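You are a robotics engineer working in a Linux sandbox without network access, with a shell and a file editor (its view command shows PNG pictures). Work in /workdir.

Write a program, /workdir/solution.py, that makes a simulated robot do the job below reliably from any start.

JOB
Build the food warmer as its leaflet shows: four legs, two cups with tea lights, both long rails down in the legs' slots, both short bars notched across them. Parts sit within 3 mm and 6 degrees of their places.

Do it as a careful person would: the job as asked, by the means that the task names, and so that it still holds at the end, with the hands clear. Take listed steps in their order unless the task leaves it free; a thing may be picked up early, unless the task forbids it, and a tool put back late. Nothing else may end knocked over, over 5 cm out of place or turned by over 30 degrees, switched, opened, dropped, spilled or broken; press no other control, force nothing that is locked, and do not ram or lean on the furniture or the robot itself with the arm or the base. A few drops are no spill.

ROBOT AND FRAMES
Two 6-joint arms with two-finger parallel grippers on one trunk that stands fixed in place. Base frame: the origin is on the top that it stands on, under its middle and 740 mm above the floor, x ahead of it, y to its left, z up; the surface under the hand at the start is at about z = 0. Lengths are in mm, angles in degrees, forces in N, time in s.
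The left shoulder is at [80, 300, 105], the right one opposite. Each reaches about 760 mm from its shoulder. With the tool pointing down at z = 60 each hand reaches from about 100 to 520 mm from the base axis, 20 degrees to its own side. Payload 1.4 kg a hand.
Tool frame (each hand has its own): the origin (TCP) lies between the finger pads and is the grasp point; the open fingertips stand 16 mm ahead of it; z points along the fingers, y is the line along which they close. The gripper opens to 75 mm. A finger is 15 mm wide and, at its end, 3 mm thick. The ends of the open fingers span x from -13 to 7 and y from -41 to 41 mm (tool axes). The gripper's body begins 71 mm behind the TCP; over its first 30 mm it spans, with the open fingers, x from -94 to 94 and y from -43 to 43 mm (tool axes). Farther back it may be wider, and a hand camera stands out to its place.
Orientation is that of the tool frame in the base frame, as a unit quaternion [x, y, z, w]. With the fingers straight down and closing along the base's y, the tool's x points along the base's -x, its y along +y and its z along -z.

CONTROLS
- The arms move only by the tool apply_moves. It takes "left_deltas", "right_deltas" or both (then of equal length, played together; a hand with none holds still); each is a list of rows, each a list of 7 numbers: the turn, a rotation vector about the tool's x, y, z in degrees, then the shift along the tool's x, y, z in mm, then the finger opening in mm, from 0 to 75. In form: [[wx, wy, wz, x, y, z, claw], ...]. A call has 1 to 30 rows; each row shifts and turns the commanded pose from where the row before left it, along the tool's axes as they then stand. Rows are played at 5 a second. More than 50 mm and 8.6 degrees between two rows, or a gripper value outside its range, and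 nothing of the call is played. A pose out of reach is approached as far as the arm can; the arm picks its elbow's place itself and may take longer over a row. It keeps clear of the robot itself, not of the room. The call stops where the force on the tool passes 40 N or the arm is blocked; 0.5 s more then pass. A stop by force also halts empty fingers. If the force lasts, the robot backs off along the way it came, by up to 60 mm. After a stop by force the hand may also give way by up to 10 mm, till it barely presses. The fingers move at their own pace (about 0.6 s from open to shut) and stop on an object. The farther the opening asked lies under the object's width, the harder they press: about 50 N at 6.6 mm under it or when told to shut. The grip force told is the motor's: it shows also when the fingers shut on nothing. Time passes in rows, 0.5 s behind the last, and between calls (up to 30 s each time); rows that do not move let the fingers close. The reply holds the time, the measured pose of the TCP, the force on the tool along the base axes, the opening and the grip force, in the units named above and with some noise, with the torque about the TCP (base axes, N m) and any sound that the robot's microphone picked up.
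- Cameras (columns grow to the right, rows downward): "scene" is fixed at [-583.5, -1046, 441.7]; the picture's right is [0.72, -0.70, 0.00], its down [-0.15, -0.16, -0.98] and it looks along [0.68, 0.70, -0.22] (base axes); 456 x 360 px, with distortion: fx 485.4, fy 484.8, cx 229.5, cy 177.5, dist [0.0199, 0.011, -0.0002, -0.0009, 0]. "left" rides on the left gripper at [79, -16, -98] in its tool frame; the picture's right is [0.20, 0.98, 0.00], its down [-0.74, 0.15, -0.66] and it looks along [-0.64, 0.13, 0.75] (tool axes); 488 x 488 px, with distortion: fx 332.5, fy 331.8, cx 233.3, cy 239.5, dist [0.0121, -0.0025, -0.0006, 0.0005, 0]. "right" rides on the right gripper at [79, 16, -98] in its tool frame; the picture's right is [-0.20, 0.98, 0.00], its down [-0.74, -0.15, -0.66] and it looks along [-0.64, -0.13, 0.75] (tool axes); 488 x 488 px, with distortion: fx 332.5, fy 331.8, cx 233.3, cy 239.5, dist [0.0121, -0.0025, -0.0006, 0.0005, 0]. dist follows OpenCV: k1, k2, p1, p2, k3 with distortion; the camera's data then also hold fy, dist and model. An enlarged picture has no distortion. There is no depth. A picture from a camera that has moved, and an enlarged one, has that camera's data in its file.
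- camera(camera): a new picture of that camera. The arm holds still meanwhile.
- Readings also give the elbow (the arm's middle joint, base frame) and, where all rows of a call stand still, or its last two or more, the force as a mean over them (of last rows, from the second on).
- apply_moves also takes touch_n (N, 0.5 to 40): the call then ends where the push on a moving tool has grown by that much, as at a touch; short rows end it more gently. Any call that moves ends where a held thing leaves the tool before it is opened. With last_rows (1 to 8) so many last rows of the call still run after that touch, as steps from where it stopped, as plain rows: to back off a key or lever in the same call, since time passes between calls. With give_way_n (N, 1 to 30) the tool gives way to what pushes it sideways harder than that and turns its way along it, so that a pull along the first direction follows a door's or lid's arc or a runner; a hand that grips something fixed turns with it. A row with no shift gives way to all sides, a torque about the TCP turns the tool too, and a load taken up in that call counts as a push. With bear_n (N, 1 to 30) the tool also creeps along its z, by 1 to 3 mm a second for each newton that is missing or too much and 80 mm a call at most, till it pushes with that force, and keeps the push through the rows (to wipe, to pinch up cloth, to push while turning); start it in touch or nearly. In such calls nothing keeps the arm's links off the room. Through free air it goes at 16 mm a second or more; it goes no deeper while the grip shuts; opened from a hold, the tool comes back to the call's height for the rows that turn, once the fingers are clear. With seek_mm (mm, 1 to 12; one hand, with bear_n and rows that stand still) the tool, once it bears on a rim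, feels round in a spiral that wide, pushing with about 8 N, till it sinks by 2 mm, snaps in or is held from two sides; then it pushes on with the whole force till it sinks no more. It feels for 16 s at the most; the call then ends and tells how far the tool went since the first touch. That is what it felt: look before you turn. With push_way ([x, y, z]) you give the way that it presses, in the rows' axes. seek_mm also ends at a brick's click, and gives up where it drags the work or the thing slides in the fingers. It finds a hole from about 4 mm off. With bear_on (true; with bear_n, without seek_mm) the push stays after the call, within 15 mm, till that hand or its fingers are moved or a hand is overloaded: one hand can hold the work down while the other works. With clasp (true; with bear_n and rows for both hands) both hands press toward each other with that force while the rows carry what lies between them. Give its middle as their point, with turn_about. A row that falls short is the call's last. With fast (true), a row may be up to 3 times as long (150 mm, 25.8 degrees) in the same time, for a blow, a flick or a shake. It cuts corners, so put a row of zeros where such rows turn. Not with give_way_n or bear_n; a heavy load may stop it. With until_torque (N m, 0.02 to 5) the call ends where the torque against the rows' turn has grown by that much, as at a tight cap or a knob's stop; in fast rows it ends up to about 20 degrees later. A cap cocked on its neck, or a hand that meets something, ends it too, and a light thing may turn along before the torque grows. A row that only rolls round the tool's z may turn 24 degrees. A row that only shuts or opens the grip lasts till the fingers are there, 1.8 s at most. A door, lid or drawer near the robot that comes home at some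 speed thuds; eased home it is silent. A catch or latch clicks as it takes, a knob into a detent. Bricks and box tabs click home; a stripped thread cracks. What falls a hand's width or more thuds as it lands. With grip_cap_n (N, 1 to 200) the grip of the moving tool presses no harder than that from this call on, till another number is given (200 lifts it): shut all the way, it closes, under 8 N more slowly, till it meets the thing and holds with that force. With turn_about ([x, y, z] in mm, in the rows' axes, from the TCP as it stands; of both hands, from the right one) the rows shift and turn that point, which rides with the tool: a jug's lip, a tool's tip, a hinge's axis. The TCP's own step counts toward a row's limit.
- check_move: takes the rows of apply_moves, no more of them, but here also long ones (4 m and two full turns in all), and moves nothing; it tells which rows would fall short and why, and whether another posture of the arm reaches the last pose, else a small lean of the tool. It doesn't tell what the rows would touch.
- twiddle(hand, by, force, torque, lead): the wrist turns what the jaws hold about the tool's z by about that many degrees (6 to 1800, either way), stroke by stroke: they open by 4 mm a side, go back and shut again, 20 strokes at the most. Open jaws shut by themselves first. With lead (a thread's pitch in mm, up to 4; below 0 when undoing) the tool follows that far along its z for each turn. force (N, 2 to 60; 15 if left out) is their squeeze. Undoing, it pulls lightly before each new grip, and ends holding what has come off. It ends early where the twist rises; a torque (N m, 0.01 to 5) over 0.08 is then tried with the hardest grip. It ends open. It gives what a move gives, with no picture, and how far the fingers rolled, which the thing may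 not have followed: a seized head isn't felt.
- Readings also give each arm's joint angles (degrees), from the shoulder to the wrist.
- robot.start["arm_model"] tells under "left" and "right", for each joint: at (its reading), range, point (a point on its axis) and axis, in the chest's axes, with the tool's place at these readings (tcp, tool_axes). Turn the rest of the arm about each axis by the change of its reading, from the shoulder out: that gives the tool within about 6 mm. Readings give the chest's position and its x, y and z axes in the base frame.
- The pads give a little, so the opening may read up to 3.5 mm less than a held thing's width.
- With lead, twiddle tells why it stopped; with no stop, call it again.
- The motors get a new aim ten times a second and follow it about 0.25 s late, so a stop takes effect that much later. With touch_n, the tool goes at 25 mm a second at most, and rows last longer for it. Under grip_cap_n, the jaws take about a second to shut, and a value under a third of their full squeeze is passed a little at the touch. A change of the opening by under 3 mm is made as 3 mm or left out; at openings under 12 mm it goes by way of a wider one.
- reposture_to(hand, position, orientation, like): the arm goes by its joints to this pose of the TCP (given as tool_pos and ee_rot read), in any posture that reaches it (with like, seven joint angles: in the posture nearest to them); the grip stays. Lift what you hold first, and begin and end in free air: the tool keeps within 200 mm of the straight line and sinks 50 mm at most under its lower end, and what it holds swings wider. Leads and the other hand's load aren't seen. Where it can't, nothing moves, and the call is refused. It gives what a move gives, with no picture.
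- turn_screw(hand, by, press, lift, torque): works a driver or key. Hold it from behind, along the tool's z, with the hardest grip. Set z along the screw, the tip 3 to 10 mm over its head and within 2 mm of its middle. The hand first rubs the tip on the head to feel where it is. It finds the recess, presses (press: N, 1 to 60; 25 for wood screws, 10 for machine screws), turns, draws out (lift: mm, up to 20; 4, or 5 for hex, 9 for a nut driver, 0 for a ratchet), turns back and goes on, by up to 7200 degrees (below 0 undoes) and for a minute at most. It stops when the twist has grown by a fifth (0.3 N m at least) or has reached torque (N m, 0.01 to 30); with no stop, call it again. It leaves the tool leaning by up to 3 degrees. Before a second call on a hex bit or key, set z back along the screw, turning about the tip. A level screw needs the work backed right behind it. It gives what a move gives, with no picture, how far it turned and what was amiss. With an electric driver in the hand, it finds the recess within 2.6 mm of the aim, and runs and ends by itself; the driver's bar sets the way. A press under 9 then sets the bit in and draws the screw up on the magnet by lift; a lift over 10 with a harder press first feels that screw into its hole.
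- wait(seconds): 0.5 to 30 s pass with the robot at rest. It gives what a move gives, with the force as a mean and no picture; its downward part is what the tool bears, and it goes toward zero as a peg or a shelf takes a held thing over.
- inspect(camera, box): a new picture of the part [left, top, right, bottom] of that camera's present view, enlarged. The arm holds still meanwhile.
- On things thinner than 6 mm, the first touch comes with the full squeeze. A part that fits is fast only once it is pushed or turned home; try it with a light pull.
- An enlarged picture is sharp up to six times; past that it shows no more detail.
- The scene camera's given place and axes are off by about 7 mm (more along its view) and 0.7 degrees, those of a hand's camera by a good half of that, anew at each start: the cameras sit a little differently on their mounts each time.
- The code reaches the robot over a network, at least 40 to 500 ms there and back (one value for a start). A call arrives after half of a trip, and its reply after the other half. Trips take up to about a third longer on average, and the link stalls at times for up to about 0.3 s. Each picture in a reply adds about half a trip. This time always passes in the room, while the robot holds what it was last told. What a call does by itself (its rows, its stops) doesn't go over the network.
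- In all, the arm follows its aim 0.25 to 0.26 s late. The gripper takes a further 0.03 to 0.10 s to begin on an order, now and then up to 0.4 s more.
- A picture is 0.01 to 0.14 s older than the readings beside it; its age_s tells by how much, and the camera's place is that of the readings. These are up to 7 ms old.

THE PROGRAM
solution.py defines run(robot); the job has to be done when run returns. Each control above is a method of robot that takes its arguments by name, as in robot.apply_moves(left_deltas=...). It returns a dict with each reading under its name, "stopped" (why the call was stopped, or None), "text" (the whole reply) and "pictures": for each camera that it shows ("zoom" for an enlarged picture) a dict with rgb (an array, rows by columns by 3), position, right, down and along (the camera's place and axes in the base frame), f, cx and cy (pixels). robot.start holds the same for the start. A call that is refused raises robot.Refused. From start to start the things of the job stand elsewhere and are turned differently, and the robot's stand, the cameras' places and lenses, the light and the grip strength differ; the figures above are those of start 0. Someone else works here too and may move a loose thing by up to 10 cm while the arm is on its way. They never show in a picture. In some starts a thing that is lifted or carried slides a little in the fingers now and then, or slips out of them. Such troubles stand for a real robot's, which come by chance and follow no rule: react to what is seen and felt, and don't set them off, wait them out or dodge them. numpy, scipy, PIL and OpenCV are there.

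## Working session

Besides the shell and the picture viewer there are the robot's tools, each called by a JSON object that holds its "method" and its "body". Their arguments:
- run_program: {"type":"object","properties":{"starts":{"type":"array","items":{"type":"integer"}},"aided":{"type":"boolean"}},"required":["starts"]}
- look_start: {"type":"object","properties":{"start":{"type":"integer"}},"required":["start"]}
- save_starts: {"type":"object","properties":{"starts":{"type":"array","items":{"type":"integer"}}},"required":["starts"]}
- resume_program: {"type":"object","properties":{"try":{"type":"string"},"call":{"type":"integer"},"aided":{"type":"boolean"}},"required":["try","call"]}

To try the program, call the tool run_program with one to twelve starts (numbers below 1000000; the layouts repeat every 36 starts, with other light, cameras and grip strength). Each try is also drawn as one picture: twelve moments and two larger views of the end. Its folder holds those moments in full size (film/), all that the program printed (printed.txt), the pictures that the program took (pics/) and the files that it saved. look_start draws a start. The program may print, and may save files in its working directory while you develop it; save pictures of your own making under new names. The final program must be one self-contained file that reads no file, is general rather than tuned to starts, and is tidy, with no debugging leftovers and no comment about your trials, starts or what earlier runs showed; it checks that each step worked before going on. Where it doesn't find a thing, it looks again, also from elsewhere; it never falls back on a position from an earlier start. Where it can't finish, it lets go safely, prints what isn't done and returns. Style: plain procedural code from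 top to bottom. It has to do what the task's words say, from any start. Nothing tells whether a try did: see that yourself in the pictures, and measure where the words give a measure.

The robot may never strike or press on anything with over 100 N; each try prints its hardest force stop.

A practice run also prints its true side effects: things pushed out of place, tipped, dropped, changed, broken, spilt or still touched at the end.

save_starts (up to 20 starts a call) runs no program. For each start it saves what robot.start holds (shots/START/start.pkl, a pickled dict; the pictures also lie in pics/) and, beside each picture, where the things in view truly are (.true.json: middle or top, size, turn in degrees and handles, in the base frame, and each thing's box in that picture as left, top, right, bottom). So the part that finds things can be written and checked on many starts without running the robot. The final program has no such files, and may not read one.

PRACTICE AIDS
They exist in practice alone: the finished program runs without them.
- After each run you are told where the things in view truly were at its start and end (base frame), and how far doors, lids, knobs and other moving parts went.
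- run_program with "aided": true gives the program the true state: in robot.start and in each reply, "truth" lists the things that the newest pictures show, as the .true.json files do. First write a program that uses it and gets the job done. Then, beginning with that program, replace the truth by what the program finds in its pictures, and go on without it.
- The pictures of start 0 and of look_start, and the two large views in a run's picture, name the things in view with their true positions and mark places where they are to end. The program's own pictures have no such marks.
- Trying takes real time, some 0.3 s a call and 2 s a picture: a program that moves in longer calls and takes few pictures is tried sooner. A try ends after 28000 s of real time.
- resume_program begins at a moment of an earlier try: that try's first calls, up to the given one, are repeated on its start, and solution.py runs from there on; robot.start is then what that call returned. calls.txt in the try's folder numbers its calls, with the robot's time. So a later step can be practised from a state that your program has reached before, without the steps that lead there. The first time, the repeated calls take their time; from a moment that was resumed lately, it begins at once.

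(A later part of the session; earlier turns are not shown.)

```bash
cd /workdir && cat src/c_fit.py src/d_arm.py
```

```text
# ---------------------------------------------------------------- fitting a shape to pictures

def make_view(picture, hand):
    """A picture without distortion, with the gripper that hides part of it."""
    rgb, focal, centre = picture["rgb"], picture["f"], np.array([picture["cx"], picture["cy"]])
    if "dist" in picture:
        lens = np.array([[focal, 0, centre[0]], [0, picture["fy"], centre[1]], [0, 0, 1]])
        ideal = np.array([[focal, 0, centre[0]], [0, focal, centre[1]], [0, 0, 1]])
        maps = cv2.initUndistortRectifyMap(lens, np.array(picture["dist"]), None, ideal, rgb.shape[1::-1], cv2.CV_32FC1)
        rgb = cv2.remap(rgb, *maps, cv2.INTER_CUBIC, borderMode=cv2.BORDER_REPLICATE)
    joints = state["joints"][hand] + state["play"][hand]
    return locate_view(dict(rgb=rgb, focal=focal, centre=centre, hand=hand, joints=joints, opening=state["opening"][hand]))


def smooth(view):
    return cv2.GaussianBlur(view["rgb"].astype(np.float32) + 12, (0, 0), 0.7)


def locate_view(view):
    """Gives a view its place by the arm's latest calibration."""
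    tool = true_pose(view["hand"], view["joints"])
    view.update(tool=tool, pose=tool @ state["mount"][view["hand"]], gripper=placed(finger_shape(view["opening"])[1], tool))
    return view


def pixels(view, points):
    local = (points - view["pose"][:3, 3]) @ view["pose"][:3, :3]
    return local[..., :2] / np.maximum(local[..., 2:], 1) * view["focal"] + view["centre"]


def in_sight(view, points, blockers, border=4):
    """Which points lie in the picture with no blocker in front of them."""
    uv, eye = pixels(view, points), view["pose"][:3, 3]
    free = ((points - eye) @ view["pose"][:3, 2] > 20) & (uv > border).all(1)
    free &= (uv < np.array(view["rgb"].shape[1::-1]) - 1 - border).all(1)
    free[free] = ~hidden(points[free], eye, blockers, 0.8)
    return free


def edge_points(view, shape, pose, blockers, spacing, border=4):
    """Points on the visible edges of a shape, in its own frame, and the edges' directions there."""
    edges, solids = shape
    eye = at(inv(pose), view["pose"][:3, 3])
    length = norm(pixels(view, at(pose, edges[:, :3])) - pixels(view, at(pose, edges[:, 3:6])), axis=1)
    count = np.clip(length / spacing + np.arange(len(edges)) * 0.618 % 1, 0, 150).astype(int)
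    rows = np.repeat(edges, count, 0)
    share = (np.arange(len(rows)) - np.repeat(np.cumsum(count) - count, count) + 0.5) / np.repeat(count, count)
    along = rows[:, 3:6] - rows[:, :3]
    points = rows[:, :3] + along * share[:, None]
    across = unit(np.cross(along, points - eye))
    facing = (across * rows[:, 7:]).sum(1)
    points += across * np.where(facing < 0, -rows[:, 6], rows[:, 6])[:, None]
    keep = in_sight(view, at(pose, points), blockers, border) & ((np.abs(facing) > 0.7) | ~rows[:, 7:].any(1))
    keep[keep] = ~hidden(points[keep], eye, solids, -0.15)
    return points[keep], unit(along[keep])


def edge_geometry(view, points, along, pose):
    """Where edge points lie in the picture, their normals there, and how far a twist moves them that way."""
    uv = pixels(view, at(pose, points))
    normals = unit(pixels(view, at(pose, points + 0.1 * along)) - uv)[:, ::-1] * (-1, 1)
    in_camera = inv(view["pose"]) @ pose
    local = at(in_camera, points)
    slope = np.c_[normals, -(normals * local[:, :2]).sum(1) / local[:, 2]] * view["focal"] / local[:, 2:]
    slope = slope @ in_camera[:3, :3]
    return uv, normals, np.c_[slope, np.radians(np.cross(points, slope))]


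def edges_across(view, uv, normals, reach):
    """The offsets and strengths of the picture's edges along each normal."""
    steps = np.arange(-reach - 1, reach + 1.01, 0.5)
    colours = 0
    for aside in (-1.5, 0, 1.5):
        spots = (uv + aside * normals[:, ::-1] * (1, -1))[:, None] + steps[:, None] * normals[:, None]
        colours += cv2.remap(view["image"], spots.astype(np.float32), None, cv2.INTER_CUBIC,
                             borderMode=cv2.BORDER_REPLICATE) / 3
    change = (colours[:, 2:] - colours[:, :-2]) / colours[:, 1:-1]
    contrast = np.sqrt(change.mean(2) ** 2 + 9 * change.var(2))
    linear = contrast * colours.mean(2)[:, 1:-1] ** 2
    before, here, after = linear[:, :-2], linear[:, 1:-1], linear[:, 2:]
    peak, contrast = (here > before) & (here >= after), contrast[:, 1:-1]
    offsets = steps[2:-2] + 0.25 * (before - after) / np.minimum(before - 2 * here + after, -1e-9) * peak
    return offsets, peak * contrast ** 2 / (contrast ** 2 + 0.03 ** 2) * np.minimum(contrast / 0.15 + 0.4, 1)


def edge_maps(view, spread):
    """For each of twelve directions, how much of an edge there is within so many pixels."""
    maps = view["maps"]
    if not maps:
        logs = np.log(view["image"])
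        logs = logs + 2 * (logs - logs.mean(2, keepdims=True))
        dx, dy = cv2.Sobel(logs, cv2.CV_32F, 1, 0) / 8, cv2.Sobel(logs, cv2.CV_32F, 0, 1) / 8
        cos, sin = (cv2.GaussianBlur(m.mean(2), (0, 0), 1) for m in (dx * dx - dy * dy, 2 * dx * dy))
        size = np.hypot(cos, sin) + 1e-9
        strength = size / (size + 0.025 ** 2) * np.minimum(1.3 * size / cv2.dilate(size, np.ones((5, 5))), 1)
        match = (np.maximum(cos * np.cos(a) + sin * np.sin(a), 0) / size for a in np.arange(12) * np.pi / 6)
        maps[0] = [(255 * strength * np.square(m * m)).astype(np.uint8) for m in match]
    if spread not in maps:
        disc = cv2.getStructuringElement(cv2.MORPH_ELLIPSE, (2 * spread + 1,) * 2)
        wide = [cv2.GaussianBlur(cv2.dilate(m, disc), (0, 0), 0.5 + spread / 2) for m in maps[0]]
        maps[spread] = np.pad(wide, ((0, 0), (1, 1), (1, 1)), constant_values=38)
    return maps[spread]


def search(view, shape, guess, covariance, blockers, keep):
    """The few poses within the given doubt at which the shape's edges best meet the picture's."""
    random = np.random.default_rng(0)
    points, along = edge_points(view, shape, guess, blockers, 5, -10)
    if len(points) < 8:
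        return [guess]
    chosen = random.permutation(len(points))[:160]
    points = points[chosen]
    uv, normals, _ = edge_geometry(view, points, along[chosen], guess)
    direction = np.round(np.arctan2(normals[:, 1], normals[:, 0]) * 12 / np.pi).astype(int) % 12
    variances, axes = np.linalg.eigh(covariance)
    scale = (axes * np.sqrt(variances.clip(0))).T

    def project(trials):
        return pixels(view, at(guess @ twist(trials @ scale), points))

    def score(trials, spread):
        maps = edge_maps(view, spread)
        spots = np.rint(project(trials) + 1).astype(int).clip(0, np.array(maps.shape[:0:-1]) - 1)
        return maps[direction, spots[..., 1], spots[..., 0]].mean(1) / 255 - 0.004 * (trials ** 2).sum(1)

    motion = (project(0.01 * np.eye(6)) - uv).reshape(6, -1) / 0.01
    metric = motion @ motion.T / len(points)
    trials = random.normal(size=(2500, 6)) * np.linspace(0, 2, 2500)[:, None] ** 0.4
    for spread in [s for s in (12, 6, 3, 1) if s < max(0.6 * np.sqrt(np.trace(metric)), 2)]:
        stride = np.linalg.cholesky(inv(metric / (0.6 * spread) ** 2 + 4 * np.eye(6))).T
        trials = trials[np.argsort(-score(trials, spread))[:30]]
        for size in (1, 1, 1, 0.5, 0.5):
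            near = trials[:, None] + size * random.normal(size=(30, 24, 6)) @ stride
            near[:, 0] = trials
            scores = score(near.reshape(-1, 6), spread).reshape(30, -1)
            trials = near[np.arange(30), scores.argmax(1)]
    best = []
    for trial in trials[np.argsort(-scores.max(1))]:
        if all((trial - other) @ metric @ (trial - other) > 4 for other in best):
            best.append(trial)
    return [guess @ twist(trial @ scale) for trial in best[:keep]]


def refine(views, shape, pose, guess, covariance, blockers, widths=(3, 1.5, 1, 0.7)):
    """Draws a pose onto the pictures' edges. Gives it with its covariance, and how well each edge point was found."""
    prior = inv(covariance + 1e-6 * np.eye(6))
    for width in widths:
        found = []
        for view, solids in zip(views, blockers):
            points, along = edge_points(view, shape, pose, solids, 4)
            if len(points) > 2:
                uv, normals, slopes = edge_geometry(view, points, along, pose)
                found.append((slopes, *edges_across(view, uv, normals, int(3 * width + 1))))
        if not found:
            return guess, covariance, np.zeros(100)
        slopes, offsets, strengths = (np.concatenate(column) for column in zip(*found))
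        step, off_guess = np.zeros(6), untwist(inv(guess) @ pose)
        for _ in range(6):
            votes = strengths * np.exp(-0.5 * ((offsets - (slopes @ step)[:, None]) / width) ** 2)
            weight = 1 / (votes.sum(1) + 0.25) / (2 * width) ** 2
            information = slopes.T @ (slopes * (weight * votes.sum(1))[:, None]) + prior
            step = np.linalg.solve(information, slopes.T @ (weight * (votes * offsets).sum(1)) - prior @ off_guess)
        pose = pose @ twist(step)
    return pose, inv(information), votes.max(1)


def fit(views, shape, guesses, covariance, others=()):
    """The best pose of a shape near one of the guesses, its covariance, and the share of its edges that were found."""
    views = [dict(view, image=smooth(view), maps={}) for view in views]
    blockers = [view["gripper"] + list(others) for view in views]
    results = [refine(views, shape, start, guess, covariance, blockers) + (guess,)
               for guess in guesses for start in search(views[0], shape, guess, covariance, blockers[0], 1 + 4 // len(guesses))]
    pose, covariance, votes, guess = max(results, key=lambda result: (result[2] - 0.3).sum())
    dbg.fitted(views, shape, (pose, covariance, votes.sum() / (len(votes) + 10)), blockers, guess)  #DBG
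    return pose, covariance, votes.sum() / (len(votes) + 10)


# ---------------------------------------------------------------- readings and calibration

BACKLASH = np.array([0.16, 0.03, 0.03, 0.07, 0.1, 0.1])
DRAG = np.array([0.6, 1.35, 1.05, 1.25, 1.0, 0.9])
ARM_DOUBT = [4, 4, 2, 0.6, 0.6, 0.01] + [1.5] * 6 + [0.7] * 3 + [0.2] * 3


def note(reply):
    """Keeps the readings of a reply."""
    for hand in SIDE:
        pose = shift(*reply[hand + "_tool_pos"])
        pose[:3, :3] = Rotation.from_quat(reply[hand + "_ee_rot"]).as_matrix()
        joints = inverse(hand, pose)
        play_left = state["play"][hand] - joints + state["joints"].get(hand, joints)
        state["joints"][hand], state["play"][hand] = joints, play_left.clip(-BACKLASH, BACKLASH)
        state["opening"][hand] = reply[hand + "_opening"]
    state["reply"] = reply
    dbg.noted(reply)  #DBG
    return reply


def arm_errors(hand, errors=None):
    """How an arm's foot, joints and tool lie off their readings, out of the vector of all that is calibrated."""
    errors = state["errors"] if errors is None else errors
    foot, offsets, tool = np.split(errors[:18] if hand == "left" else errors[18:36], 3)
    origin = shift(60, 300 * SIDE[hand], 0)
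    return origin @ twist(foot) @ inv(origin), offsets, twist(tool)


def true_pose(hand, joints=None, errors=None):
    """Where the tool truly is at these readings, or now."""
    foot, offsets, tool = arm_errors(hand, errors)
    joints = state["joints"][hand] + state["play"][hand] if joints is None else joints
    return foot @ forward(hand, joints + offsets) @ tool


def readings_for(hand, pose):
    """What the joints read when the tool truly is at this pose."""
    foot, offsets, tool = arm_errors(hand)
    return inverse(hand, inv(foot) @ pose @ inv(tool)) - offsets


def base_pose(errors=None):
    x, y, yaw = (state["errors"] if errors is None else errors)[36:]
    return shift(x, y, 0) @ turn(2, yaw)


def begin(robot):
    state.clear()
    state.update(robot=robot, random=np.random.default_rng(0), parts=[], fixtures=[], held={}, last_seen={}, joints={}, opening={}, mount={},
                 errors=np.zeros(39), doubts=np.diag(np.square(ARM_DOUBT * 2 + [0] * 3)))
    for name, value in dict(play=np.zeros(6), sag=np.zeros(6), drag=DRAG, claw=75.0).items():
        state[name] = dict.fromkeys(SIDE, value)
    note(robot.start)
    state["aim"] = dict(state["joints"])
    for hand in SIDE:
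        picture = robot.start["pictures"][hand]
        camera = shift(*picture["position"])
        camera[:3, :3] = Rotation.from_matrix(np.c_[picture["right"], picture["down"], picture["along"]]).as_matrix()
        state["mount"][hand] = inv(true_pose(hand)) @ camera


def photo(hand):
    return make_view(state["robot"].camera(camera=hand)["pictures"][hand], hand)


def close_up(view, points, margin=12):
    """An enlarged picture of the part of a view that holds these points."""
    size = view["rgb"].shape[0]
    uv = pixels(view, np.asarray(points, float)).clip(0, size)
    half = np.clip(np.ptp(uv, axis=0).max() / 2 + margin, size / 10, size / 2 - 1)
    middle = ((uv.min(0) + uv.max(0)) / 2).clip(half + 0.5, size - half - 0.5)
    reply = state["robot"].inspect(camera=view["hand"], box=np.r_[middle - half, middle + half].round(1).tolist())
    return make_view(reply["pictures"]["zoom"], view["hand"])


def calibrate_mount(hand, views):
    """Finds where a hand's camera sits from how it sees the fingers against the brightest backgrounds."""
    views = sorted(views, key=lambda view: -np.percentile(view["rgb"][150:300], 35))[:5]
    tool, mount = views[0]["tool"], state["mount"][hand]
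    views = [dict(view, pose=tool @ mount, gripper=[]) for view in views]
    seen, _, share = fit(views, finger_shape(views[0]["opening"]), [tool], doubt((3, 3, 5, 0.3, 0.4, 0.3), mount))
    if share > 0.4:
        state["mount"][hand] = inv(seen) @ tool @ mount


def base_sighting(view, errors):
    return inv(true_pose(view["hand"], view["joints"], errors) @ state["mount"][view["hand"]]) @ base_pose(errors)


def sighting_model(view, errors):
    """Where the base should be in the camera's frame, and how that changes with each calibrated number."""
    expected = base_sighting(view, errors)
    changed = np.array([base_sighting(view, errors + 0.01 * row) for row in np.eye(39)])
    return expected, untwist(inv(expected) @ changed).T / 0.01


def play_doubt(view, pose):
    """What the play in the joints leaves open about a thing at this pose."""
    return doubt((0.6, 0.6, 0.6, 0.2, 0.2, 0.2), inv(pose) @ view["tool"])


def base_doubt(view):
    slopes = sighting_model(view, state["errors"])[1]
    return slopes @ state["doubts"] @ slopes.T + play_doubt(view, base_pose())


def learn_from_base(view, seen, covariance):
    """One step of an iterated Kalman filter for the arm's errors and the base's place."""
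    measured, noise = inv(view["pose"]) @ seen, 4 * covariance + play_doubt(view, seen)
    before = errors = state["errors"]
    for _ in range(3):
        expected, slopes = sighting_model(view, errors)
        gain = state["doubts"] @ slopes.T @ inv(slopes @ state["doubts"] @ slopes.T + noise)
        errors = before + gain @ (untwist(inv(expected) @ measured) + slopes @ (errors - before))
    state.update(errors=errors, doubts=state["doubts"] - gain @ slopes @ state["doubts"])
```

```bash
cd /workdir && cat src/e_room.py src/f_find.py src/g_plan.py
```

```text
# ---------------------------------------------------------------- keeping clear

SIZE = dict(base=(112, 80, 13, 0), cup=(0, 0, 20, 23.5), light=(0, 0, 22, 19), leg=(9, 9, 88, 0),
            rail=(112, 3, 24, 0), bar=(80, 3, 24, 0))
BODY_BALLS = 37


def block(pose, half_x, half_y, height, radius=0):
    """An obstacle that stands on a pose: a box, grown sideways by a radius."""
    return inv(pose @ shift(0, 0, height / 2)), np.array([half_x, half_y, height / 2]), radius


def part_block(kind, pose):
    return block(pose, *SIZE[kind])


def distance(points, obstacle):
    frame, half, radius = obstacle
    x, y, z = np.moveaxis(np.maximum(np.abs(at(frame, points)) - half, 0), -1, 0)
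    return np.hypot(np.maximum(np.hypot(x, y) - radius, 0), z)


def hand_balls(hand, opening):
    """Balls (x, y, z, radius) that fill the fingers, the gripper and its camera, in the tool frame."""
    balls = [(x, y, -71, 10) for x in np.linspace(-86, 0, 6) for y in np.linspace(-34, 34, 5)]
    balls += [(-44, 0, z, 32) for z in (-100, -130, -160)] + [(x, -8 * SIDE[hand], -118, 12) for x in (10, 30, 50)]
    balls.append((86, -16 * SIDE[hand], -112, 26))
    for z, back, radius in ((14.5, -13, 1.5), (9, -18, 2), (3, -23, 2.7), (-4, -29, 3.5), (-12, -35, 4.7), (-22, -46, 6.5),
                            (-34, -60, 9), (-50, -94, 11.5)):
        for x in np.linspace(back + radius, 7.5 - radius, 6):
            balls += [(x, s * (opening / 2 + radius), z, radius) for s in (1, -1)]
    return np.array(balls)


def part_balls(kind, pose):
    half_x, half_y, height, radius = SIZE[kind]
    flat = rim(radius - 8, 0, 8)[:, :2] if radius else [(x, 0) for x in np.linspace(half_y - half_x, half_x - half_y, half_x // 4)]
    size = 8 if radius else half_y
    points = [(x, y, z) for x, y in flat for z in np.linspace(size, height - size, height // 10)]
    return np.c_[at(pose, points), np.full(len(points), size)]


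def arm_balls(hand, joints):
    """Balls along an arm's links, from the middle of the upper arm to the wrist, for each row of joint angles."""
    elbow, wrist, root, _ = links(hand, joints)
    points = np.concatenate([at(elbow, [(0, 0, -100), (0, 0, -50), (0, 0, 0)]),
                             at(elbow, [(x, 0, 60) for x in (50, 100, 150, 200, 245)]),
                             at(root, [(-40, 0, 30), (0, 0, 0), (0, 0, 55)])], -2)
    return points, np.full(points.shape[-2], 42)


def clearance(hand, joints, balls, obstacles):
    """For each row of joint readings: how far arm and balls stay from the obstacles, and how low each ball gets."""
    foot, offsets, _ = arm_errors(hand)
    arm, sizes = arm_balls(hand, joints + offsets)
    points = np.concatenate([at(true_pose(hand, joints), balls[:, :3]), at(foot, arm)], 1)
    sizes = np.r_[balls[:, 3], sizes]
    gaps = np.full(len(joints), 100.0)
    middle = points[:, :len(balls)].mean(1)
    reach = (norm(points[0, :len(balls)] - middle[0], axis=1) + balls[:, 3]).max()
    for obstacle in obstacles:
        gaps = np.minimum(gaps, (distance(points[:, len(balls):], obstacle) - sizes[len(balls):]).min(1))
        near = distance(middle, obstacle) < reach + 30
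        gaps[near] = np.minimum(gaps[near], (distance(points[near], obstacle) - sizes).min(1))
    return gaps, (points[..., 2] - sizes)[:, :len(balls)]


def raised(hand, joints, heights):
    """The joint angles with the tool higher by each of these heights, leaning outward where the wrist needs it."""
    poses = shift(0, 0, np.asarray(heights, float)) @ forward(hand, joints)
    for _ in range(5):
        angles = inverse(hand, poses)
        lean = 0.45 * np.maximum(angles[:, 3] - max(HIGHEST[3] - 3, joints[3]), 0)
        poses[:, :3, :3] = (turn(2, angles[:, 0]) @ turn(1, -lean) @ turn(2, -angles[:, 0]) @ poses)[:, :3, :3]
    return inverse(hand, poses).clip(LOWEST, HIGHEST)


# ---------------------------------------------------------------- finding things

UNSEEN, WOOD, SEAM, DARK, GREY, WHITE, RED, COPPER, BRASS = range(9)
GRID, GRID_SHAPE = np.array([[0, 2, -100], [2, 0, -580], [0, 0, 1.0]]), (385, 700)
HALF_TURN = turn(2, np.array([0, 180]))
FLAT = list(HALF_TURN @ shift(0, 12, 3) @ turn(0, 90))
LYING = [half @ shift(-44, 0, 9) @ turn(1, 90) @ turn(2, roll) for half in HALF_TURN for roll in (0, 90)]

# The ways a thing may rest: its colours, the heights at which they show, the half length and width of that
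# patch, how far it may lean, and the poses that look alike from above.
RESTS = dict(
    base=[((DARK, GREY), (13,), 112, 80, 0.1, [np.eye(4)])],
    cup=[((RED,), (4, 16), 21, 21, 1, [np.eye(4)])],
    light=[((WHITE,), (22,), 17, 17, 1, [np.eye(4)])],
    leg=[((BRASS,), (36, 56, 76), 9, 9, 1, list(shift(0, 0, 7) @ turn(2, np.arange(0, 180, 30)))),
         ((BRASS,), (12,), 44, 9, 3, LYING)],
    rail=[((GREY, WHITE), (27,), 112, 4, 1.5, [shift(0, 0, 4)]), ((GREY, WHITE), (6,), 112, 12, 10, FLAT)],
    bar=[((COPPER,), (14, 26), 80, 4, 1.5, [shift(0, 0, 4)]), ((COPPER,), (6,), 80, 12, 10, FLAT)])


def colour_labels(view):
    """Names the colour of each pixel, judged against the wood of the table."""
    logs = np.log(smooth(view))
    red, blue, light = logs[..., 0] - logs[..., 1], logs[..., 2] - logs[..., 1], logs.mean(2)
    wood = (np.abs(red + blue / 2 - 0.02) < 0.1) & (np.abs(blue + 0.31) < 0.13)
    if wood.sum() < 2000:
        return np.zeros(wood.shape, np.uint8)
    blue = blue - np.median(blue[wood])
    red = red - np.median(red[wood]) + blue / 2
    share = cv2.blur(wood.astype(np.float32), (91, 91))
    light = light - (cv2.blur(light * wood, (91, 91)) + 0.02 * np.median(light[wood])) / (share + 0.02)
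    rough = cv2.morphologyEx(cv2.blur(light, (3, 3)), cv2.MORPH_GRADIENT, np.ones((5, 5))) > 0.13
    labels = np.select([(red > 0.3) & (blue > -0.07), (red > 0.14) & (blue <= -0.07), blue < -0.24,
                        (blue > 0.15) & (light < -0.45), (blue > 0.15) & (light > 0.3), blue > 0.15, rough],
                       [RED, COPPER, BRASS, DARK, WHITE, GREY, SEAM], WOOD).astype(np.uint8)
    v, u = np.indices(labels.shape)
    rays = unit(np.dstack([u - view["centre"][0], v - view["centre"][1], np.full(u.shape, view["focal"])]))
    labels[rays @ view["pose"][2, :3] > -0.5] = UNSEEN
    shoulder, elbow = (60, 300 * SIDE[view["hand"]], 0), links(view["hand"], view["joints"])[0]
    arm = [rim(48, 0, 12) + shoulder, rim(55, 150, 12) + shoulder, at(elbow, rim(45, -100, 12))]
    for corners in [corners for corners, _ in view["gripper"]] + [np.r_[arm[0], arm[1]], np.r_[arm[1], arm[2]]]:
        corners = corners[at(inv(view["pose"]), corners)[:, 2] > 5]
        if len(corners) > 2:
            outline = cv2.convexHull(pixels(view, corners).clip(-9000, 9000).astype(np.int32))
            cv2.fillConvexPoly(labels, outline, UNSEEN)
            cv2.polylines(labels, [outline], True, UNSEEN, 9)
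    return labels


def from_above(views, colours, heights):
    """A map of the table: in what share of the views each spot has these colours at these heights."""
    hits, looks = np.zeros(GRID_SHAPE, np.float32), np.zeros(GRID_SHAPE, np.float32)
    for view, z in itertools.product(views, heights):
        if "labels" not in view:
            view["labels"] = colour_labels(view)
        lens = np.array([[view["focal"], 0, view["centre"][0]], [0, view["focal"], view["centre"][1]], [0, 0, 1]])
        to_picture = lens @ (inv(view["pose"]) @ shift(0, 0, z))[:3, [0, 1, 3]] @ GRID
        labels = cv2.warpPerspective(view["labels"], to_picture, GRID_SHAPE[::-1], flags=cv2.WARP_INVERSE_MAP)
        hits += np.isin(np.arange(9), colours)[labels]
        looks += labels != UNSEEN
    return hits / (looks + 0.1)


def cell(point):
    return (inv(GRID) @ (point[0], point[1], 1))[:2].astype(int)


def patches(evidence, half_length, half_width):
    """The places and turns at which a patch of this size stands out from what lies around it, with their scores."""
    reach = int(np.hypot(half_length, half_width)) // 2 + 8
    x, y = np.indices((2 * reach + 1,) * 2) * 2.0 - 2 * reach
    best, best_yaw = np.full(GRID_SHAPE, -1, np.float32), np.zeros(GRID_SHAPE)
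    for yaw in np.arange(0, 180, 360 / half_length) if half_length > half_width else [0]:
        cos, sin = np.cos(np.radians(yaw)), np.sin(np.radians(yaw))
        outside = np.maximum(np.abs(x * cos + y * sin) - half_length, np.abs(y * cos - x * sin) - half_width)
        inner, ring = outside < 0, (outside > 5) & (outside < 13)
        score = cv2.filter2D(evidence, -1, inner / inner.sum() - 1.3 * ring / ring.sum())
        best_yaw[score > best] = yaw
        best = np.maximum(best, score)
    found = []
    while best[:-15].max() > 0.2 and len(found) < 8:
        row, column = np.unravel_index(best[:-15].argmax(), GRID_SHAPE)
        pose = shift(*(GRID @ (column, row, 1))[:2], 0) @ turn(2, best_yaw[row, column])
        found.append((best[row, column], pose))
        ends = at(pose, [(half_length - half_width, 0, 0), (half_width - half_length, 0, 0)])
        cv2.line(best, cell(ends[0]), cell(ends[1]), -1, 2 * half_width + 8)
    return found


def middle(kind, pose):
    return at(pose, (0, 0, SIZE[kind][2] / 2))


def best_views(views, kind, pose):
    """The views that show a good deal of a thing, the best first."""
    counts = [len(edge_points(view, SHAPES[kind], pose, view["gripper"], 4)[0]) for view in views]
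    return [views[i] for i in np.argsort(counts)[::-1] if counts[i] > max(15, max(counts) / 4)]


def find(kind, views, count, known):
    """The poses of up to so many things of a kind that these views show, apart from the known parts."""
    candidates = [(score - (norm(patch[:2, 3] - base_pose()[:2, 3]) / 900) ** 2, patch, rest) for rest in RESTS[kind]
                  for score, patch in patches(from_above(views, *rest[:2]), *rest[2:4])]
    taken = [part_block(kind, part["pose"]) for part in known if part["kind"] == kind]
    fitted = []
    for score, patch, (_, _, half_length, half_width, lean, poses) in sorted(candidates, key=lambda c: -c[0])[:count + 5]:
        guesses = patch @ np.array(poses)
        yaw = 2.5 if half_length > half_width else 12 if kind == "leg" else 0.1
        covariance = doubt((5, 4, 4, lean, min(lean, 2), yaw), inv(guesses[0]) @ patch)
        fits = [fit([view], SHAPES[kind], guesses, covariance) for view in best_views(views, kind, guesses[0])[:3]]
        fits = sorted((result for result in fits if result[2] > 0), key=lambda result: -result[2])[:2]
        dbg.say("candidate", kind, half_width, score, patch[:2, 3], np.array([f[2] for f in fits]))  #DBG
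        if fits and np.mean([share for _, _, share in fits]) > ENOUGH[kind]:
            fitted.append((score + 2 * np.mean([share for _, _, share in fits]), fits[0][0]))
    found = []
    for _, pose in sorted(fitted, key=lambda result: -result[0]):
        if len(found) < count and all(distance(middle(kind, pose), other) > 12 for other in taken):
            found.append(pose)
            taken.append(part_block(kind, pose))
    return found


def leaflet_blocks(views):
    """Leaflets as obstacles. Each leans back from a long front edge, where the wood ends."""
    paper = [np.roll(from_above(views, (DARK, GREY, WHITE), (z,)), -round(z * 0.35), 0) for z in (0, 60)]
    wood = cv2.dilate(np.roll(from_above(views, (WOOD, SEAM), (0,)), 6, 0), np.ones((13, 1)))
    band = paper[0] * paper[1] * wood
    band[:cell((400, 0))[1]] = 0
    edges = []
    for score, edge_pose in patches(band, 210, 12):
        if score > 0.4 and all(norm(edge_pose[:2, 3] - other[:2, 3]) > 380 for other in edges):
            edges.append(edge_pose @ turn(2, -90))
    return [leaflet_block(edge_pose @ shift(-12, 0, 0)) for edge_pose in edges]


def leaflet_block(edge_pose):
    return block(edge_pose @ turn(1, 35) @ shift(10, 0, 0), 10, 215, 330)


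# ---------------------------------------------------------------- planning

# The leaflet's order, with each part's place on the base.
PLACES = ([("cup", shift(x, 0, 13)) for x in (40, -40)] + [("light", shift(x, 0, 15.7)) for x in (40, -40)]
          + [("leg", shift(x, y, 13)) for x, y in np.multiply(CORNERS, (90, 56))]
          + [("rail", shift(0, y, 83)) for y in (56, -56)] + [("bar", shift(x, 0, 83) @ turn(2, 90)) for x in (42, -42)])
# How far above its place a part meets the rim that it has to pass.
ENTRY = dict(cup=6.1, light=17.3, leg=22, rail=14, bar=24)
LET_GO = dict(cup=0, light=7.5, leg=0, rail=0, bar=0)
WIDTH = dict(cup=47, light=38, leg=18, rail=6, bar=6)
# The points of a part at which another kind of part carries it.
BEARINGS = {("light", "cup"): [(0, 0, 0)], ("rail", "leg"): [(90, 0, 8), (-90, 0, 8)], ("bar", "rail"): [(56, 0, 12), (-56, 0, 12)]}
PAD, SPARE = np.array([-2, 0, 9]), 20
SYMMETRY = {kind: turn(2, np.arange(0, 360, 15)) if SIZE[kind][3] else HALF_TURN for kind in ENTRY}


def grasp(frame, tilt):
    """The tool's pose with its pads at a frame, closing along the frame's y and tilted about it from straight down."""
    return frame @ turn(1, -tilt) @ TOOL_DOWN @ shift(*-PAD)


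def tip_grasp(frame, tilt):
    """The same, but with the lowest corner of the fingertips level with the frame."""
    tool = grasp(np.eye(4), tilt)
    return frame @ shift(0, 0, -at(tool, [(7, 0, 16), (-13, 0, 16), (-35, 0, -12)])[:, 2].min()) @ tool


def grasps_of(kind):
    """The ways to hold a part: the tool's pose in its frame, and what speaks against it."""
    found = []
    if kind in ("cup", "light"):
        for tilt in range(-21, 50, 7):
            found.append((tip_grasp(shift(0, 0, 8 if kind == "cup" else 11), tilt), abs(tilt - 12) / 30))
    if kind == "leg":
        for z, yaw, tilt in itertools.product((56, 68), (0, 90), range(-20, 70, 8)):
            found.append((grasp(shift(0, 0, z) @ turn(2, yaw), tilt), abs(tilt - 14) / 30 + (z > 60)))
    if kind in ("rail", "bar"):
        for x, tilt in itertools.product((-62, -24, -12, 0, 12, 24, 62), range(-35, 60, 7)):
            found.append((tip_grasp(shift(x, 0, 12), tilt), abs(tilt - 12) / 30 + abs(x + 24) / 30 + 2 * (abs(x) > 30)))
    return [np.array(column) for column in zip(*found)]


GRASPS = {kind: grasps_of(kind) for kind in ENTRY}


def obstacles(hand, apart_from=None):
    """All that an arm has to keep clear of."""
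    base, other = base_pose(), OTHER[hand]
    resting = angles(other) if other in state["held"] else parked(other)
    blocks = [block(np.eye(4), 0, 0, 60, 48), block(turn(1, -14), 0, 0, 700, 30), block(shift(740, 0, 0), 50, 900, 900)]
    blocks += [block(shift(60, 300 * side, 0), 0, 0, 150, 42) for side in (1, -1)]
    blocks += [block(shift(*point - (0, 0, 40)), 0, 0, 80, 45) for point in arm_balls(other, resting)[0]]
    blocks += [block(true_pose(other, resting) @ shift(0, 0, -170), 95, 55, 186), part_block("base", base)]
    blocks += [block(base @ shift(x, y, 0), 14, 14, 35) for x, y in np.multiply(CORNERS, (90, 56))]
    blocks += [part_block(part["kind"], pose_of(part)) for part in state["parts"]
               if part is not apart_from and part is not state["held"].get(hand)]
    blocks += [block(shift(*part["pose"][:2, 3], 0) @ turn(2, yaw_of(part["pose"])), 24, 24, 28) for part in loose("leg")
               if tilt_of(part["pose"]) < 20]
    return blocks + state["fixtures"]


def loose(kind):
    return [part for part in state["parts"] if part["kind"] == kind and "place" not in part]


def pose_of(part):
    for hand, held in state["held"].items():
        if part is held:
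            return true_pose(hand) @ part["in_hand"]
    return base_pose() @ part["on_base"] if "place" in part else part["pose"]


def reach_costs(hand, poses, grasps, opening, blocks):
    """What speaks against each grasp of a part, and which of these poses of it suits that grasp best."""
    tools = (poses[:, None] @ grasps).reshape(-1, 4, 4)
    joints = readings_for(hand, tools)
    room = np.minimum(joint_room(joints), joint_room(readings_for(hand, shift(0, 0, 30) @ tools)))
    costs = np.where(room > 1, (5 / room.clip(1)) ** 2 + (joints[:, 4] / 50) ** 2 + (joints[:, 5] / 110) ** 2, np.inf)
    costs += (-35 - joints[:, 2]).clip(0) / 6
    if (room > 1).any():
        gaps, lows = clearance(hand, joints[room > 1], hand_balls(hand, opening), blocks)
        body = lows[:, :BODY_BALLS].min(1)
        gaps = np.minimum(gaps, np.minimum(body - 6, lows.min(1) + 4))
        costs[room > 1] += np.where(gaps > 2, 20 / gaps.clip(1) + (40 - body).clip(0) / 8, np.inf)
    costs = costs.reshape(len(poses), -1)
    return costs.min(0), poses[costs.argmin(0)]


def seat_of(place):
    """A place's pose on the base, moved along with the parts that carry it."""
    kind, seat = PLACES[place]
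    spots, moves = [], []
    for part in on_warmer():
        nominal = PLACES[part["place"]][1]
        for spot in at(seat, BEARINGS.get((kind, part["kind"]), np.zeros((0, 3)))):
            if distance(spot, part_block(part["kind"], nominal)) < 5:
                spots.append(spot)
                moves.append(at(part["on_base"] @ inv(nominal), spot) - spot)
    if not spots:
        return seat
    moves = np.array(moves) @ seat[:3, :3]
    spread = at(inv(seat), spots)[:, 0]
    return seat @ shift(*moves.mean(0)[:2], 0) @ turn(2, np.degrees(spread @ moves[:, 1] / (spread @ spread + 1)))


def place_costs(hand, part, place, grasps):
    kind = part["kind"]
    poses = shift(0, 0, 1.6 * LET_GO[kind]) @ base_pose() @ seat_of(place) @ SYMMETRY[kind]
    return reach_costs(hand, poses, grasps, WIDTH[kind] + 10, obstacles(hand, part))


def choose_job(places):
    """The part, hand, pose of the part and grasp that suit the most awkward of these places best, and that place."""
    kind = PLACES[places[0]][0]
    grasps, drawbacks = GRASPS[kind]
    jobs = {place: [] for place in places}
    for part, hand in itertools.product(loose(kind), SIDE):
        costs, poses = reach_costs(hand, part["pose"] @ SYMMETRY[kind], grasps, WIDTH[kind] + SPARE, obstacles(hand, part))
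        for place in places:
            total = costs + drawbacks + place_costs(hand, part, place, grasps)[0] + 2 * part.get("failures", 0)
            best = total.argmin()
            if total[best] < np.inf:
                jobs[place].append((total[best], part, hand, poses[best], grasps[best], place))
    best = [min(found, key=lambda job: job[0]) for found in jobs.values() if found]
    dbg.say("jobs", kind, [(job[2], job[5], round(job[0], 1)) for job in best])  #DBG
    return max(best, key=lambda job: job[0])[1:] if best else None
```

```bash
cd /workdir && cat src/h_move.py src/i_look.py
```

```text
# ---------------------------------------------------------------- moving

JOINT_SETS = np.array(list(itertools.product((0, 1), repeat=6)))[1:]
SCATTER = np.array([0.12, 0.2, 0.28, 0.2, 0.13, 0.15])


def between(hand, start, end, stride):
    """Joint angles from start to end, in rows of at most that length."""
    poses = forward(hand, np.linspace(start, end, 11))
    steps = untwist(inv(poses[:-1]) @ poses[1:])
    count = max(norm(steps[:, :3], axis=1).max() / stride, norm(steps[:, 3:], axis=1).max() / 8) * 10
    return list(np.linspace(start, end, int(count) + 2)[1:])


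def play(hand, path, claw=None, rest=0, **options):
    """Leads an arm's aim through a list of joint angles and then rests for some rows."""
    claw = state["claw"][hand] = state["claw"][hand] if claw is None else float(np.clip(claw, 0, 75))
    aims = [state["aim"][hand]]
    for joints in path:
        aims += between(hand, aims[-1], joints, 40)
    aims += aims[-1:] * rest
    poses = forward(hand, np.array(aims))
    rows = [[*step[3:], *step[:3], claw] for step in untwist(inv(poses[:-1]) @ poses[1:]).tolist()]
    for first in range(0, len(rows), 30):
        state["aim"][hand] = aims[min(first + 30, len(rows))]
        reply = note(state["robot"].apply_moves(**{hand + "_deltas": rows[first:first + 30]}, **options))
        if reply["stopped"]:
            state["aim"][hand] = state["joints"][hand]
            raise RuntimeError(f"the {hand} arm was stopped: {reply['stopped']}")


def angles(hand):
    """The joint readings, corrected for the play that has been taken up."""
    return state["joints"][hand] + state["play"][hand]


def lead(hand, path, free=True, **options):
    """Takes the joints through these angles. The aim runs ahead of each moving joint by what its friction takes,
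    and in free air that amount is learnt from where the joint comes to rest."""
    start, sag, drag = state["joints"][hand], state["sag"][hand], state["drag"][hand]
    path = np.r_[[angles(hand)], path]
    moving, ways = np.ptp(path, axis=0) > 0.04, np.sign(np.diff(path, axis=0))
    resting = start + sag + np.clip(state["aim"][hand] - start - sag, -0.6 * drag, 0.6 * drag)
    aims = np.r_[[start + sag + 0.8 * ways[0] * drag], path[1:] + sag + ways * (drag + BACKLASH)]
    play(hand, np.where(moving, aims, resting), **options)
    dbg.led(hand, path, moving, ways[-1], free)  #DBG
    if free:
        stuck = np.abs(state["joints"][hand] - start) < 0.3 * np.abs(path[-1] - path[0])
        miss = (state["aim"][hand] - state["joints"][hand] - sag - ways[-1] * (drag - 0.1 * stuck)) * moving
        state["sag"][hand] = sag + 0.3 * miss.clip(-1, 1)
        state["drag"][hand] = np.clip(drag + 0.1 * miss * ways[-1], 0.6 * DRAG, 1.5 * DRAG)


def glide(hand, target, stride=10, **options):
    """Moves the tool straight to a pose."""
    start = true_pose(hand)
    step = untwist(inv(start) @ target)
    path = readings_for(hand, start @ twist(np.linspace(0, 1, int(norm(step[:3]) / stride) + 2)[:, None] * step))
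    lead(hand, path[1:].clip(LOWEST, HIGHEST), **options)


def slopes_of(hand, joints, carried):
    """How a frame that the tool carries moves in its own axes for one degree of each joint."""
    poses = true_pose(hand, joints + np.r_[np.zeros((1, 6)), 0.1 * np.eye(6)]) @ carried
    return untwist(inv(poses[0]) @ poses[1:]).T / 0.1


def settle(hand, goal, weights, tries=16):
    """Brings the joints so near to a goal that the weighted error is under one, and gives that error.
    Each joint that moves adds some scatter, so each step takes the set of joints that promises most."""
    square = weights.T @ weights
    for _ in range(tries):
        error = weights @ (goal - angles(hand))
        if norm(error) < 1:
            break
        steps = np.array([np.linalg.solve(square * np.outer(used, used) + 0.02 * np.eye(6), used * (error @ weights))
                          for used in JOINT_SETS])
        costs = norm(error - steps @ weights.T, axis=1) ** 2 + (JOINT_SETS * SCATTER ** 2 + 0.02 * steps ** 2) @ np.diag(square)
        lead(hand, [angles(hand) + steps[costs.argmin()]])
    dbg.say("settle", _, weights @ (goal - angles(hand)))  #DBG
    return norm(weights @ (goal - angles(hand)))


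def load_balls(hand, opening):
    """Balls that fill a hand and what it holds."""
    balls = hand_balls(hand, opening)
    if hand in state["held"]:
        part = state["held"][hand]
        balls = np.r_[balls, part_balls(part["kind"], part["in_hand"])]
    return balls


def travel(hand, goal, claw=None):
    """Takes an arm up, across and down to these joint angles, by the lowest way that is well clear of everything."""
    balls, blocks = load_balls(hand, max(state["opening"][hand], claw or 0)), obstacles(hand)
    ladders = [raised(hand, joints, np.arange(0, 300, 15)) for joints in (angles(hand), goal)]
    heights = [clearance(hand, ladder, balls, [])[1].min(1) for ladder in ladders]
    routes = []
    for fold, level in itertools.product((False, True), range(0, 260, 25)):
        up, down = (ladder[:np.argmax(height >= min(level, height.max())) + 1] for ladder, height in zip(ladders, heights))
        corners = [up[-1]] + [np.r_[end[-1][0], parked(hand)[1:]] for end in (up, down) if fold] + [down[-1]]
        gaps, lows = clearance(hand, np.concatenate([np.linspace(a, b, 16) for a, b in zip(corners, corners[1:])]), balls, blocks)
        routes.append((min(gaps.min(), lows.min(), 30), up[1:], corners[1:], down[-2::-1]))
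        if routes[-1][0] == 30:
            break
    gap, up, across, down = max(routes, key=lambda route: route[0])
    dbg.say("travel", hand, "gap", gap, len(up), len(across), len(down), goal)  #DBG
    if len(up):
        lead(hand, up, free=False)
    lead(hand, across, free=False, claw=claw, rest=1)
    if len(down):
        lead(hand, down)


def parked(hand):
    return mirrored(hand, (60, *FOLDED))


def park(hand):
    if np.abs(angles(hand) - parked(hand)).max() > 5:
        travel(hand, parked(hand))
        anchor(hand)


def anchor(hand):
    """Ties the aim of a parked arm to the robot's own, since rows only ever tell changes."""
    pose = forward(hand, parked(hand))
    try:
        note(state["robot"].reposture_to(hand=hand, position=pose[:3, 3].tolist(),
                                         orientation=Rotation.from_matrix(pose[:3, :3]).as_quat().tolist()))
        state["aim"][hand], state["sag"][hand] = parked(hand), np.zeros(6)
    except state["robot"].Refused:
        play(hand, [parked(hand)])


def viewpoints(hand, target, near, far, count, floor=40):
    """Up to so many different postures from which a hand's camera sees a point from about so far."""
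    tilt, lean, roll, reach = state["random"].uniform((-15, -45, -130, near), (60, 45, 130, far), (4000, 4)).T
    swing = np.degrees(np.arctan2(target[1] - 300 * SIDE[hand], target[0] - 60))
    turns = turn(2, swing) @ turn(1, -tilt) @ turn(0, lean) @ turn(2, roll) @ TOOL_DOWN
    sights = at(turns @ state["mount"][hand], reach[:, None, None] * unit(np.array([0, -0.35, 1])))[:, 0]
    joints = readings_for(hand, shift(*(target - sights).T) @ turns)
    slant = np.degrees(np.arccos(-unit(sights - (turns @ state["mount"][hand])[:, :3, 3])[:, 2]))
    costs = (reach - near) / 100 + (slant / 45) ** 2
    good = (joint_room(joints) > 5) & (slant < 60)
    good &= np.cumsum(good) < 400
    if good.any():
        gaps, lows = clearance(hand, joints[good], load_balls(hand, 75), obstacles(hand))
        good[good] = (gaps > 35) & (lows.min(1) > floor)
    joints, costs, chosen = joints[good], costs[good], []
    while len(chosen) < min(count, len(joints)):
        apart = np.min([norm(joints - other, axis=1) for other in chosen] + [np.full(len(joints), 120)], axis=0)
        chosen.append(joints[np.argmax(apart / 30 - costs)])
    return chosen


# ---------------------------------------------------------------- looking

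FOLDED, STRETCHED = (-36, 8, 81, -24, -108), (-12, -18, 76, -36, -108)
SWEEP = [(swing, *STRETCHED) for swing in (-25, 5, 35, 65, 95)] + [(swing, *FOLDED) for swing in (125, 90, 55, 20, -15, -48)]
# Poses in which a part may be taken for what it seemed to be.
ALIKE = dict(cup=[np.eye(4), shift(0, 0, 20) @ turn(0, 180)], light=[np.eye(4)], leg=[np.eye(4), turn(2, 90)],
             rail=[np.eye(4)], bar=[np.eye(4)])
# The share of its edges by which a part is known.
ENOUGH = dict(cup=0.42, light=0.3, leg=0.4, rail=0.42, bar=0.42)


def mirrored(hand, joints):
    return np.array(joints, float) * (1 if hand == "left" else np.array([-1, 1, 1, 1, -1, -1]))


def rise(hand):
    """Lifts a hand straight up out of unknown surroundings, and parks it."""
    play(hand, raised(hand, angles(hand), np.arange(20, max(290 - true_pose(hand)[2, 3], 21), 30)))
    play(hand, [parked(hand)])
    anchor(hand)


def sweep(hand, openings):
    """Pictures from high above of all that lies around an arm. The fingers hide other spots as their opening changes."""
    park(hand)
    views = []
    for posture, claw in zip(SWEEP, itertools.cycle(openings)):
        play(hand, [mirrored(hand, posture)], claw, rest=2)
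        views.append(photo(hand))
    play(hand, [parked(hand)], 75)
    return views


def on_warmer():
    return [part for part in state["parts"] if "place" in part]


def warmer_shape(apart_from=None):
    """The shape of the base with all that sits in it."""
    edges, solids = [SHAPES["base"][0]], list(SHAPES["base"][1])
    for part in on_warmer():
        if part is not apart_from:
            own, pose = SHAPES[part["kind"]][0], part["on_base"]
            edges.append(np.c_[at(pose, own[:, :3]), at(pose, own[:, 3:6]), own[:, 6], own[:, 7:] @ pose[:3, :3].T])
            solids += placed(SHAPES[part["kind"]][1], pose)
    return np.concatenate(edges), solids


def solids_near(point, apart_from=None):
    """The solids of base and parts that may hide something at this point."""
    near = [(part["kind"], pose_of(part)) for part in state["parts"] if part is not apart_from] + [("base", base_pose())]
    return [solid for kind, pose in near if distance(point, part_block(kind, pose)) < 130 for solid in placed(SHAPES[kind][1], pose)]


def see_base(views, others=(), apart_from=None):
    """Where the base lies as judged from the arm's present posture, or None. The calibration learns from it."""
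    seen, covariance, share = fit(views[::-1], warmer_shape(apart_from), [base_pose()], base_doubt(views[0]), others)
    if share < 0.4:
        return None
    in_camera = inv(views[0]["pose"]) @ seen
    learn_from_base(views[0], seen, covariance)
    return [locate_view(view) for view in views][0]["pose"] @ in_camera


def find_base(views):
    """Looks for the base anywhere in these views, and tells whether it was found."""
    before = state["errors"][36:].copy(), state["doubts"].copy()
    for _, patch in patches(from_above(views, (DARK, GREY), (13,)), 112, 80)[:4]:
        state["errors"][36:] = *patch[:2, 3], before[0][2] + (yaw_of(patch) - before[0][2] + 90) % 180 - 90
        state["doubts"][36:], state["doubts"][:, 36:] = 0, 0
        state["doubts"][36:, 36:] = np.diag([15, 15, 4]) ** 2
        if any(see_base([view]) is not None for view in best_views(views, "base", base_pose())[:3]):
            return True
    state["errors"][36:], state["doubts"] = before
    return False


def look_from(hand, postures):
    views = []
    for joints in postures:
        travel(hand, joints)
        views.append(photo(hand))
    return views


def calibrate(hand, views):
    """Learns an arm's errors from the base, seen in the given views and from further postures."""
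    for view in best_views(views, "base", base_pose())[:4]:
        see_base([locate_view(view)])
    target = base_pose()[:3, 3]
    for joints in viewpoints(hand, target, 240, 480, 6, floor=150) or viewpoints(hand, target, 480, 700, 4, floor=150):
        views += look_from(hand, [joints])
        see_base(views[-1:])
    park(hand)


def missing(kind):
    return sum(kind == wanted for wanted, _ in PLACES) - sum(part["kind"] == kind for part in state["parts"])


def add_parts(views, kinds):
    """Adds those of the missing parts that these views show."""
    views = [locate_view(view) for view in views]
    for kind in kinds:
        if missing(kind):
            known = [dict(part, pose=pose_of(part)) for part in state["parts"]]
            state["parts"] += [dict(kind=kind, pose=pose) for pose in find(kind, views, missing(kind), known)]
    dbg.parts()  #DBG


def survey():
    """Calibrates both arms and finds the base, the parts and what else stands around."""
    for hand in SIDE:
        rise(hand)
    views = {hand: sweep(hand, (75, 75, 10)) for hand in SIDE}
    for hand in SIDE:
        calibrate_mount(hand, [view for view in views[hand] if view["opening"] > 70])
        views[hand] = [locate_view(view) for view in views[hand]]
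    if not any(find_base(views[hand] or sweep(hand, (10, 75))) for hand in SIDE):
        raise RuntimeError("the base was not found")
    state["fixtures"] = leaflet_blocks(views["left"] + views["right"])
    for hand in SIDE:
        calibrate(hand, views[hand])
    views = [locate_view(view) for hand in SIDE for view in views[hand]]
    add_parts(views, ENTRY)
    edge_y = min(at(part["pose"], [(x * SIZE[part["kind"]][0], 0, 0) for x in (1, -1)])[:, 1].min() for part in state["parts"]) - 65
    state["fixtures"] = leaflet_blocks(views) + [block(shift(500, edge_y - 300, 0), 170, 300, 215),
                                                 block(shift(300, edge_y - 300, 0), 100, 300, 80)]
    dbg.keep(views)  #DBG


def seen_points(view, kind, pose):
    return at(pose, edge_points(view, SHAPES[kind], pose, view["gripper"], 4)[0])


def look_at(hand, kind, pose):
    """A picture, and an enlarged one of the part at this pose and of what lies just under it."""
    view = photo(hand)
    points = seen_points(view, kind, pose)
    return [view] + ([close_up(view, np.r_[points, points - (0, 0, 10)], 16)] if len(points) else [])


def sight(hand, part, spread):
    """Measures a loose part that should be in sight, within about so many mm of where it was."""
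    kind, pose = part["kind"], part["pose"]
    others = solids_near(middle(kind, pose), part)
    view = photo(hand)
    yaw = 0.1 if SIZE[kind][3] else spread * min(30 / SIZE[kind][0], 1)
    centre = shift(*middle(kind, pose) - pose[:3, 3]) @ pose
    frame = inv(pose) @ shift(*centre[:3, 3])
    pose, _, share = fit([view], SHAPES[kind], [pose], doubt((spread, spread, spread / 2, 1.5, 1.5, yaw), frame), others)
    points = seen_points(view, kind, pose)
    if len(points):
        views = [close_up(view, points), view]
        covariance = doubt((1.5, 1.5, 2, 1.5, 1.5, min(yaw, 3)), frame)
        pose, _, share = fit(views, SHAPES[kind], pose @ np.array(ALIKE[kind]), covariance, others)
    dbg.say("sight", share, dbg.off(kind, pose))  #DBG
    if share < ENOUGH[kind]:
        forget(part)
        raise RuntimeError(f"a {kind} is no longer where it was")
    part["pose"] = pose


def forget(part):
    """Drops a part from the list, and remembers where to look for it."""
    state["last_seen"][part["kind"]] = middle(part["kind"], pose_of(part))
    state["parts"] = [other for other in state["parts"] if other is not part]
    state["held"] = {hand: other for hand, other in state["held"].items() if other is not part}


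def see_held(hand, views):
    """Measures how the part lies in the hand."""
    part = state["held"][hand]
    kind, tool = part["kind"], views[0]["tool"]
    others = solids_near(tool[:3, 3], part)
    for slide in (1.5, 8):
        covariance = doubt((slide, 0.5, slide, 0.7, 1.3 * slide, 0.7), inv(part["in_hand"]) @ shift(*PAD))
        pose, _, share = fit(views[::-1], SHAPES[kind], [tool @ part["in_hand"]], covariance, others)
        if share > max(ENOUGH[kind], 0.8 * part.get("share", 0) * (slide < 8)):
            part.update(in_hand=inv(tool) @ pose, share=share)
            return
    raise RuntimeError(f"the {kind} has moved in the hand")


def measure(hand):
    """Measures the held part, and gives the pose of the base under it."""
    part = state["held"][hand]
    views = look_at(hand, part["kind"], pose_of(part))
    see_held(hand, views)
    base = see_base(views, placed(SHAPES[part["kind"]][1], pose_of(part)))
    if base is None:
        state["last_seen"]["base"] = base_pose()[:3, 3]
        raise RuntimeError("the base is no longer where it was")
    return base


def look_for(kind):
    """Looks for a thing around where it was last seen, and then everywhere."""
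    spot = state["last_seen"].pop(kind, base_pose()[:3, 3]) * (1, 1, 0)
    views = []
    for hand, everywhere in itertools.product(sorted(SIDE, key=lambda hand: -SIDE[hand] * spot[1]), (False, True)):
        park(OTHER[hand])
        views += sweep(hand, (10, 75, 75)) if everywhere else look_from(hand, viewpoints(hand, spot, 240, 450, 3, floor=150))
        if kind == "base" and views and find_base(views):
            return
        if kind != "base":
            add_parts(views, [kind])
            if not missing(kind):
                return
```

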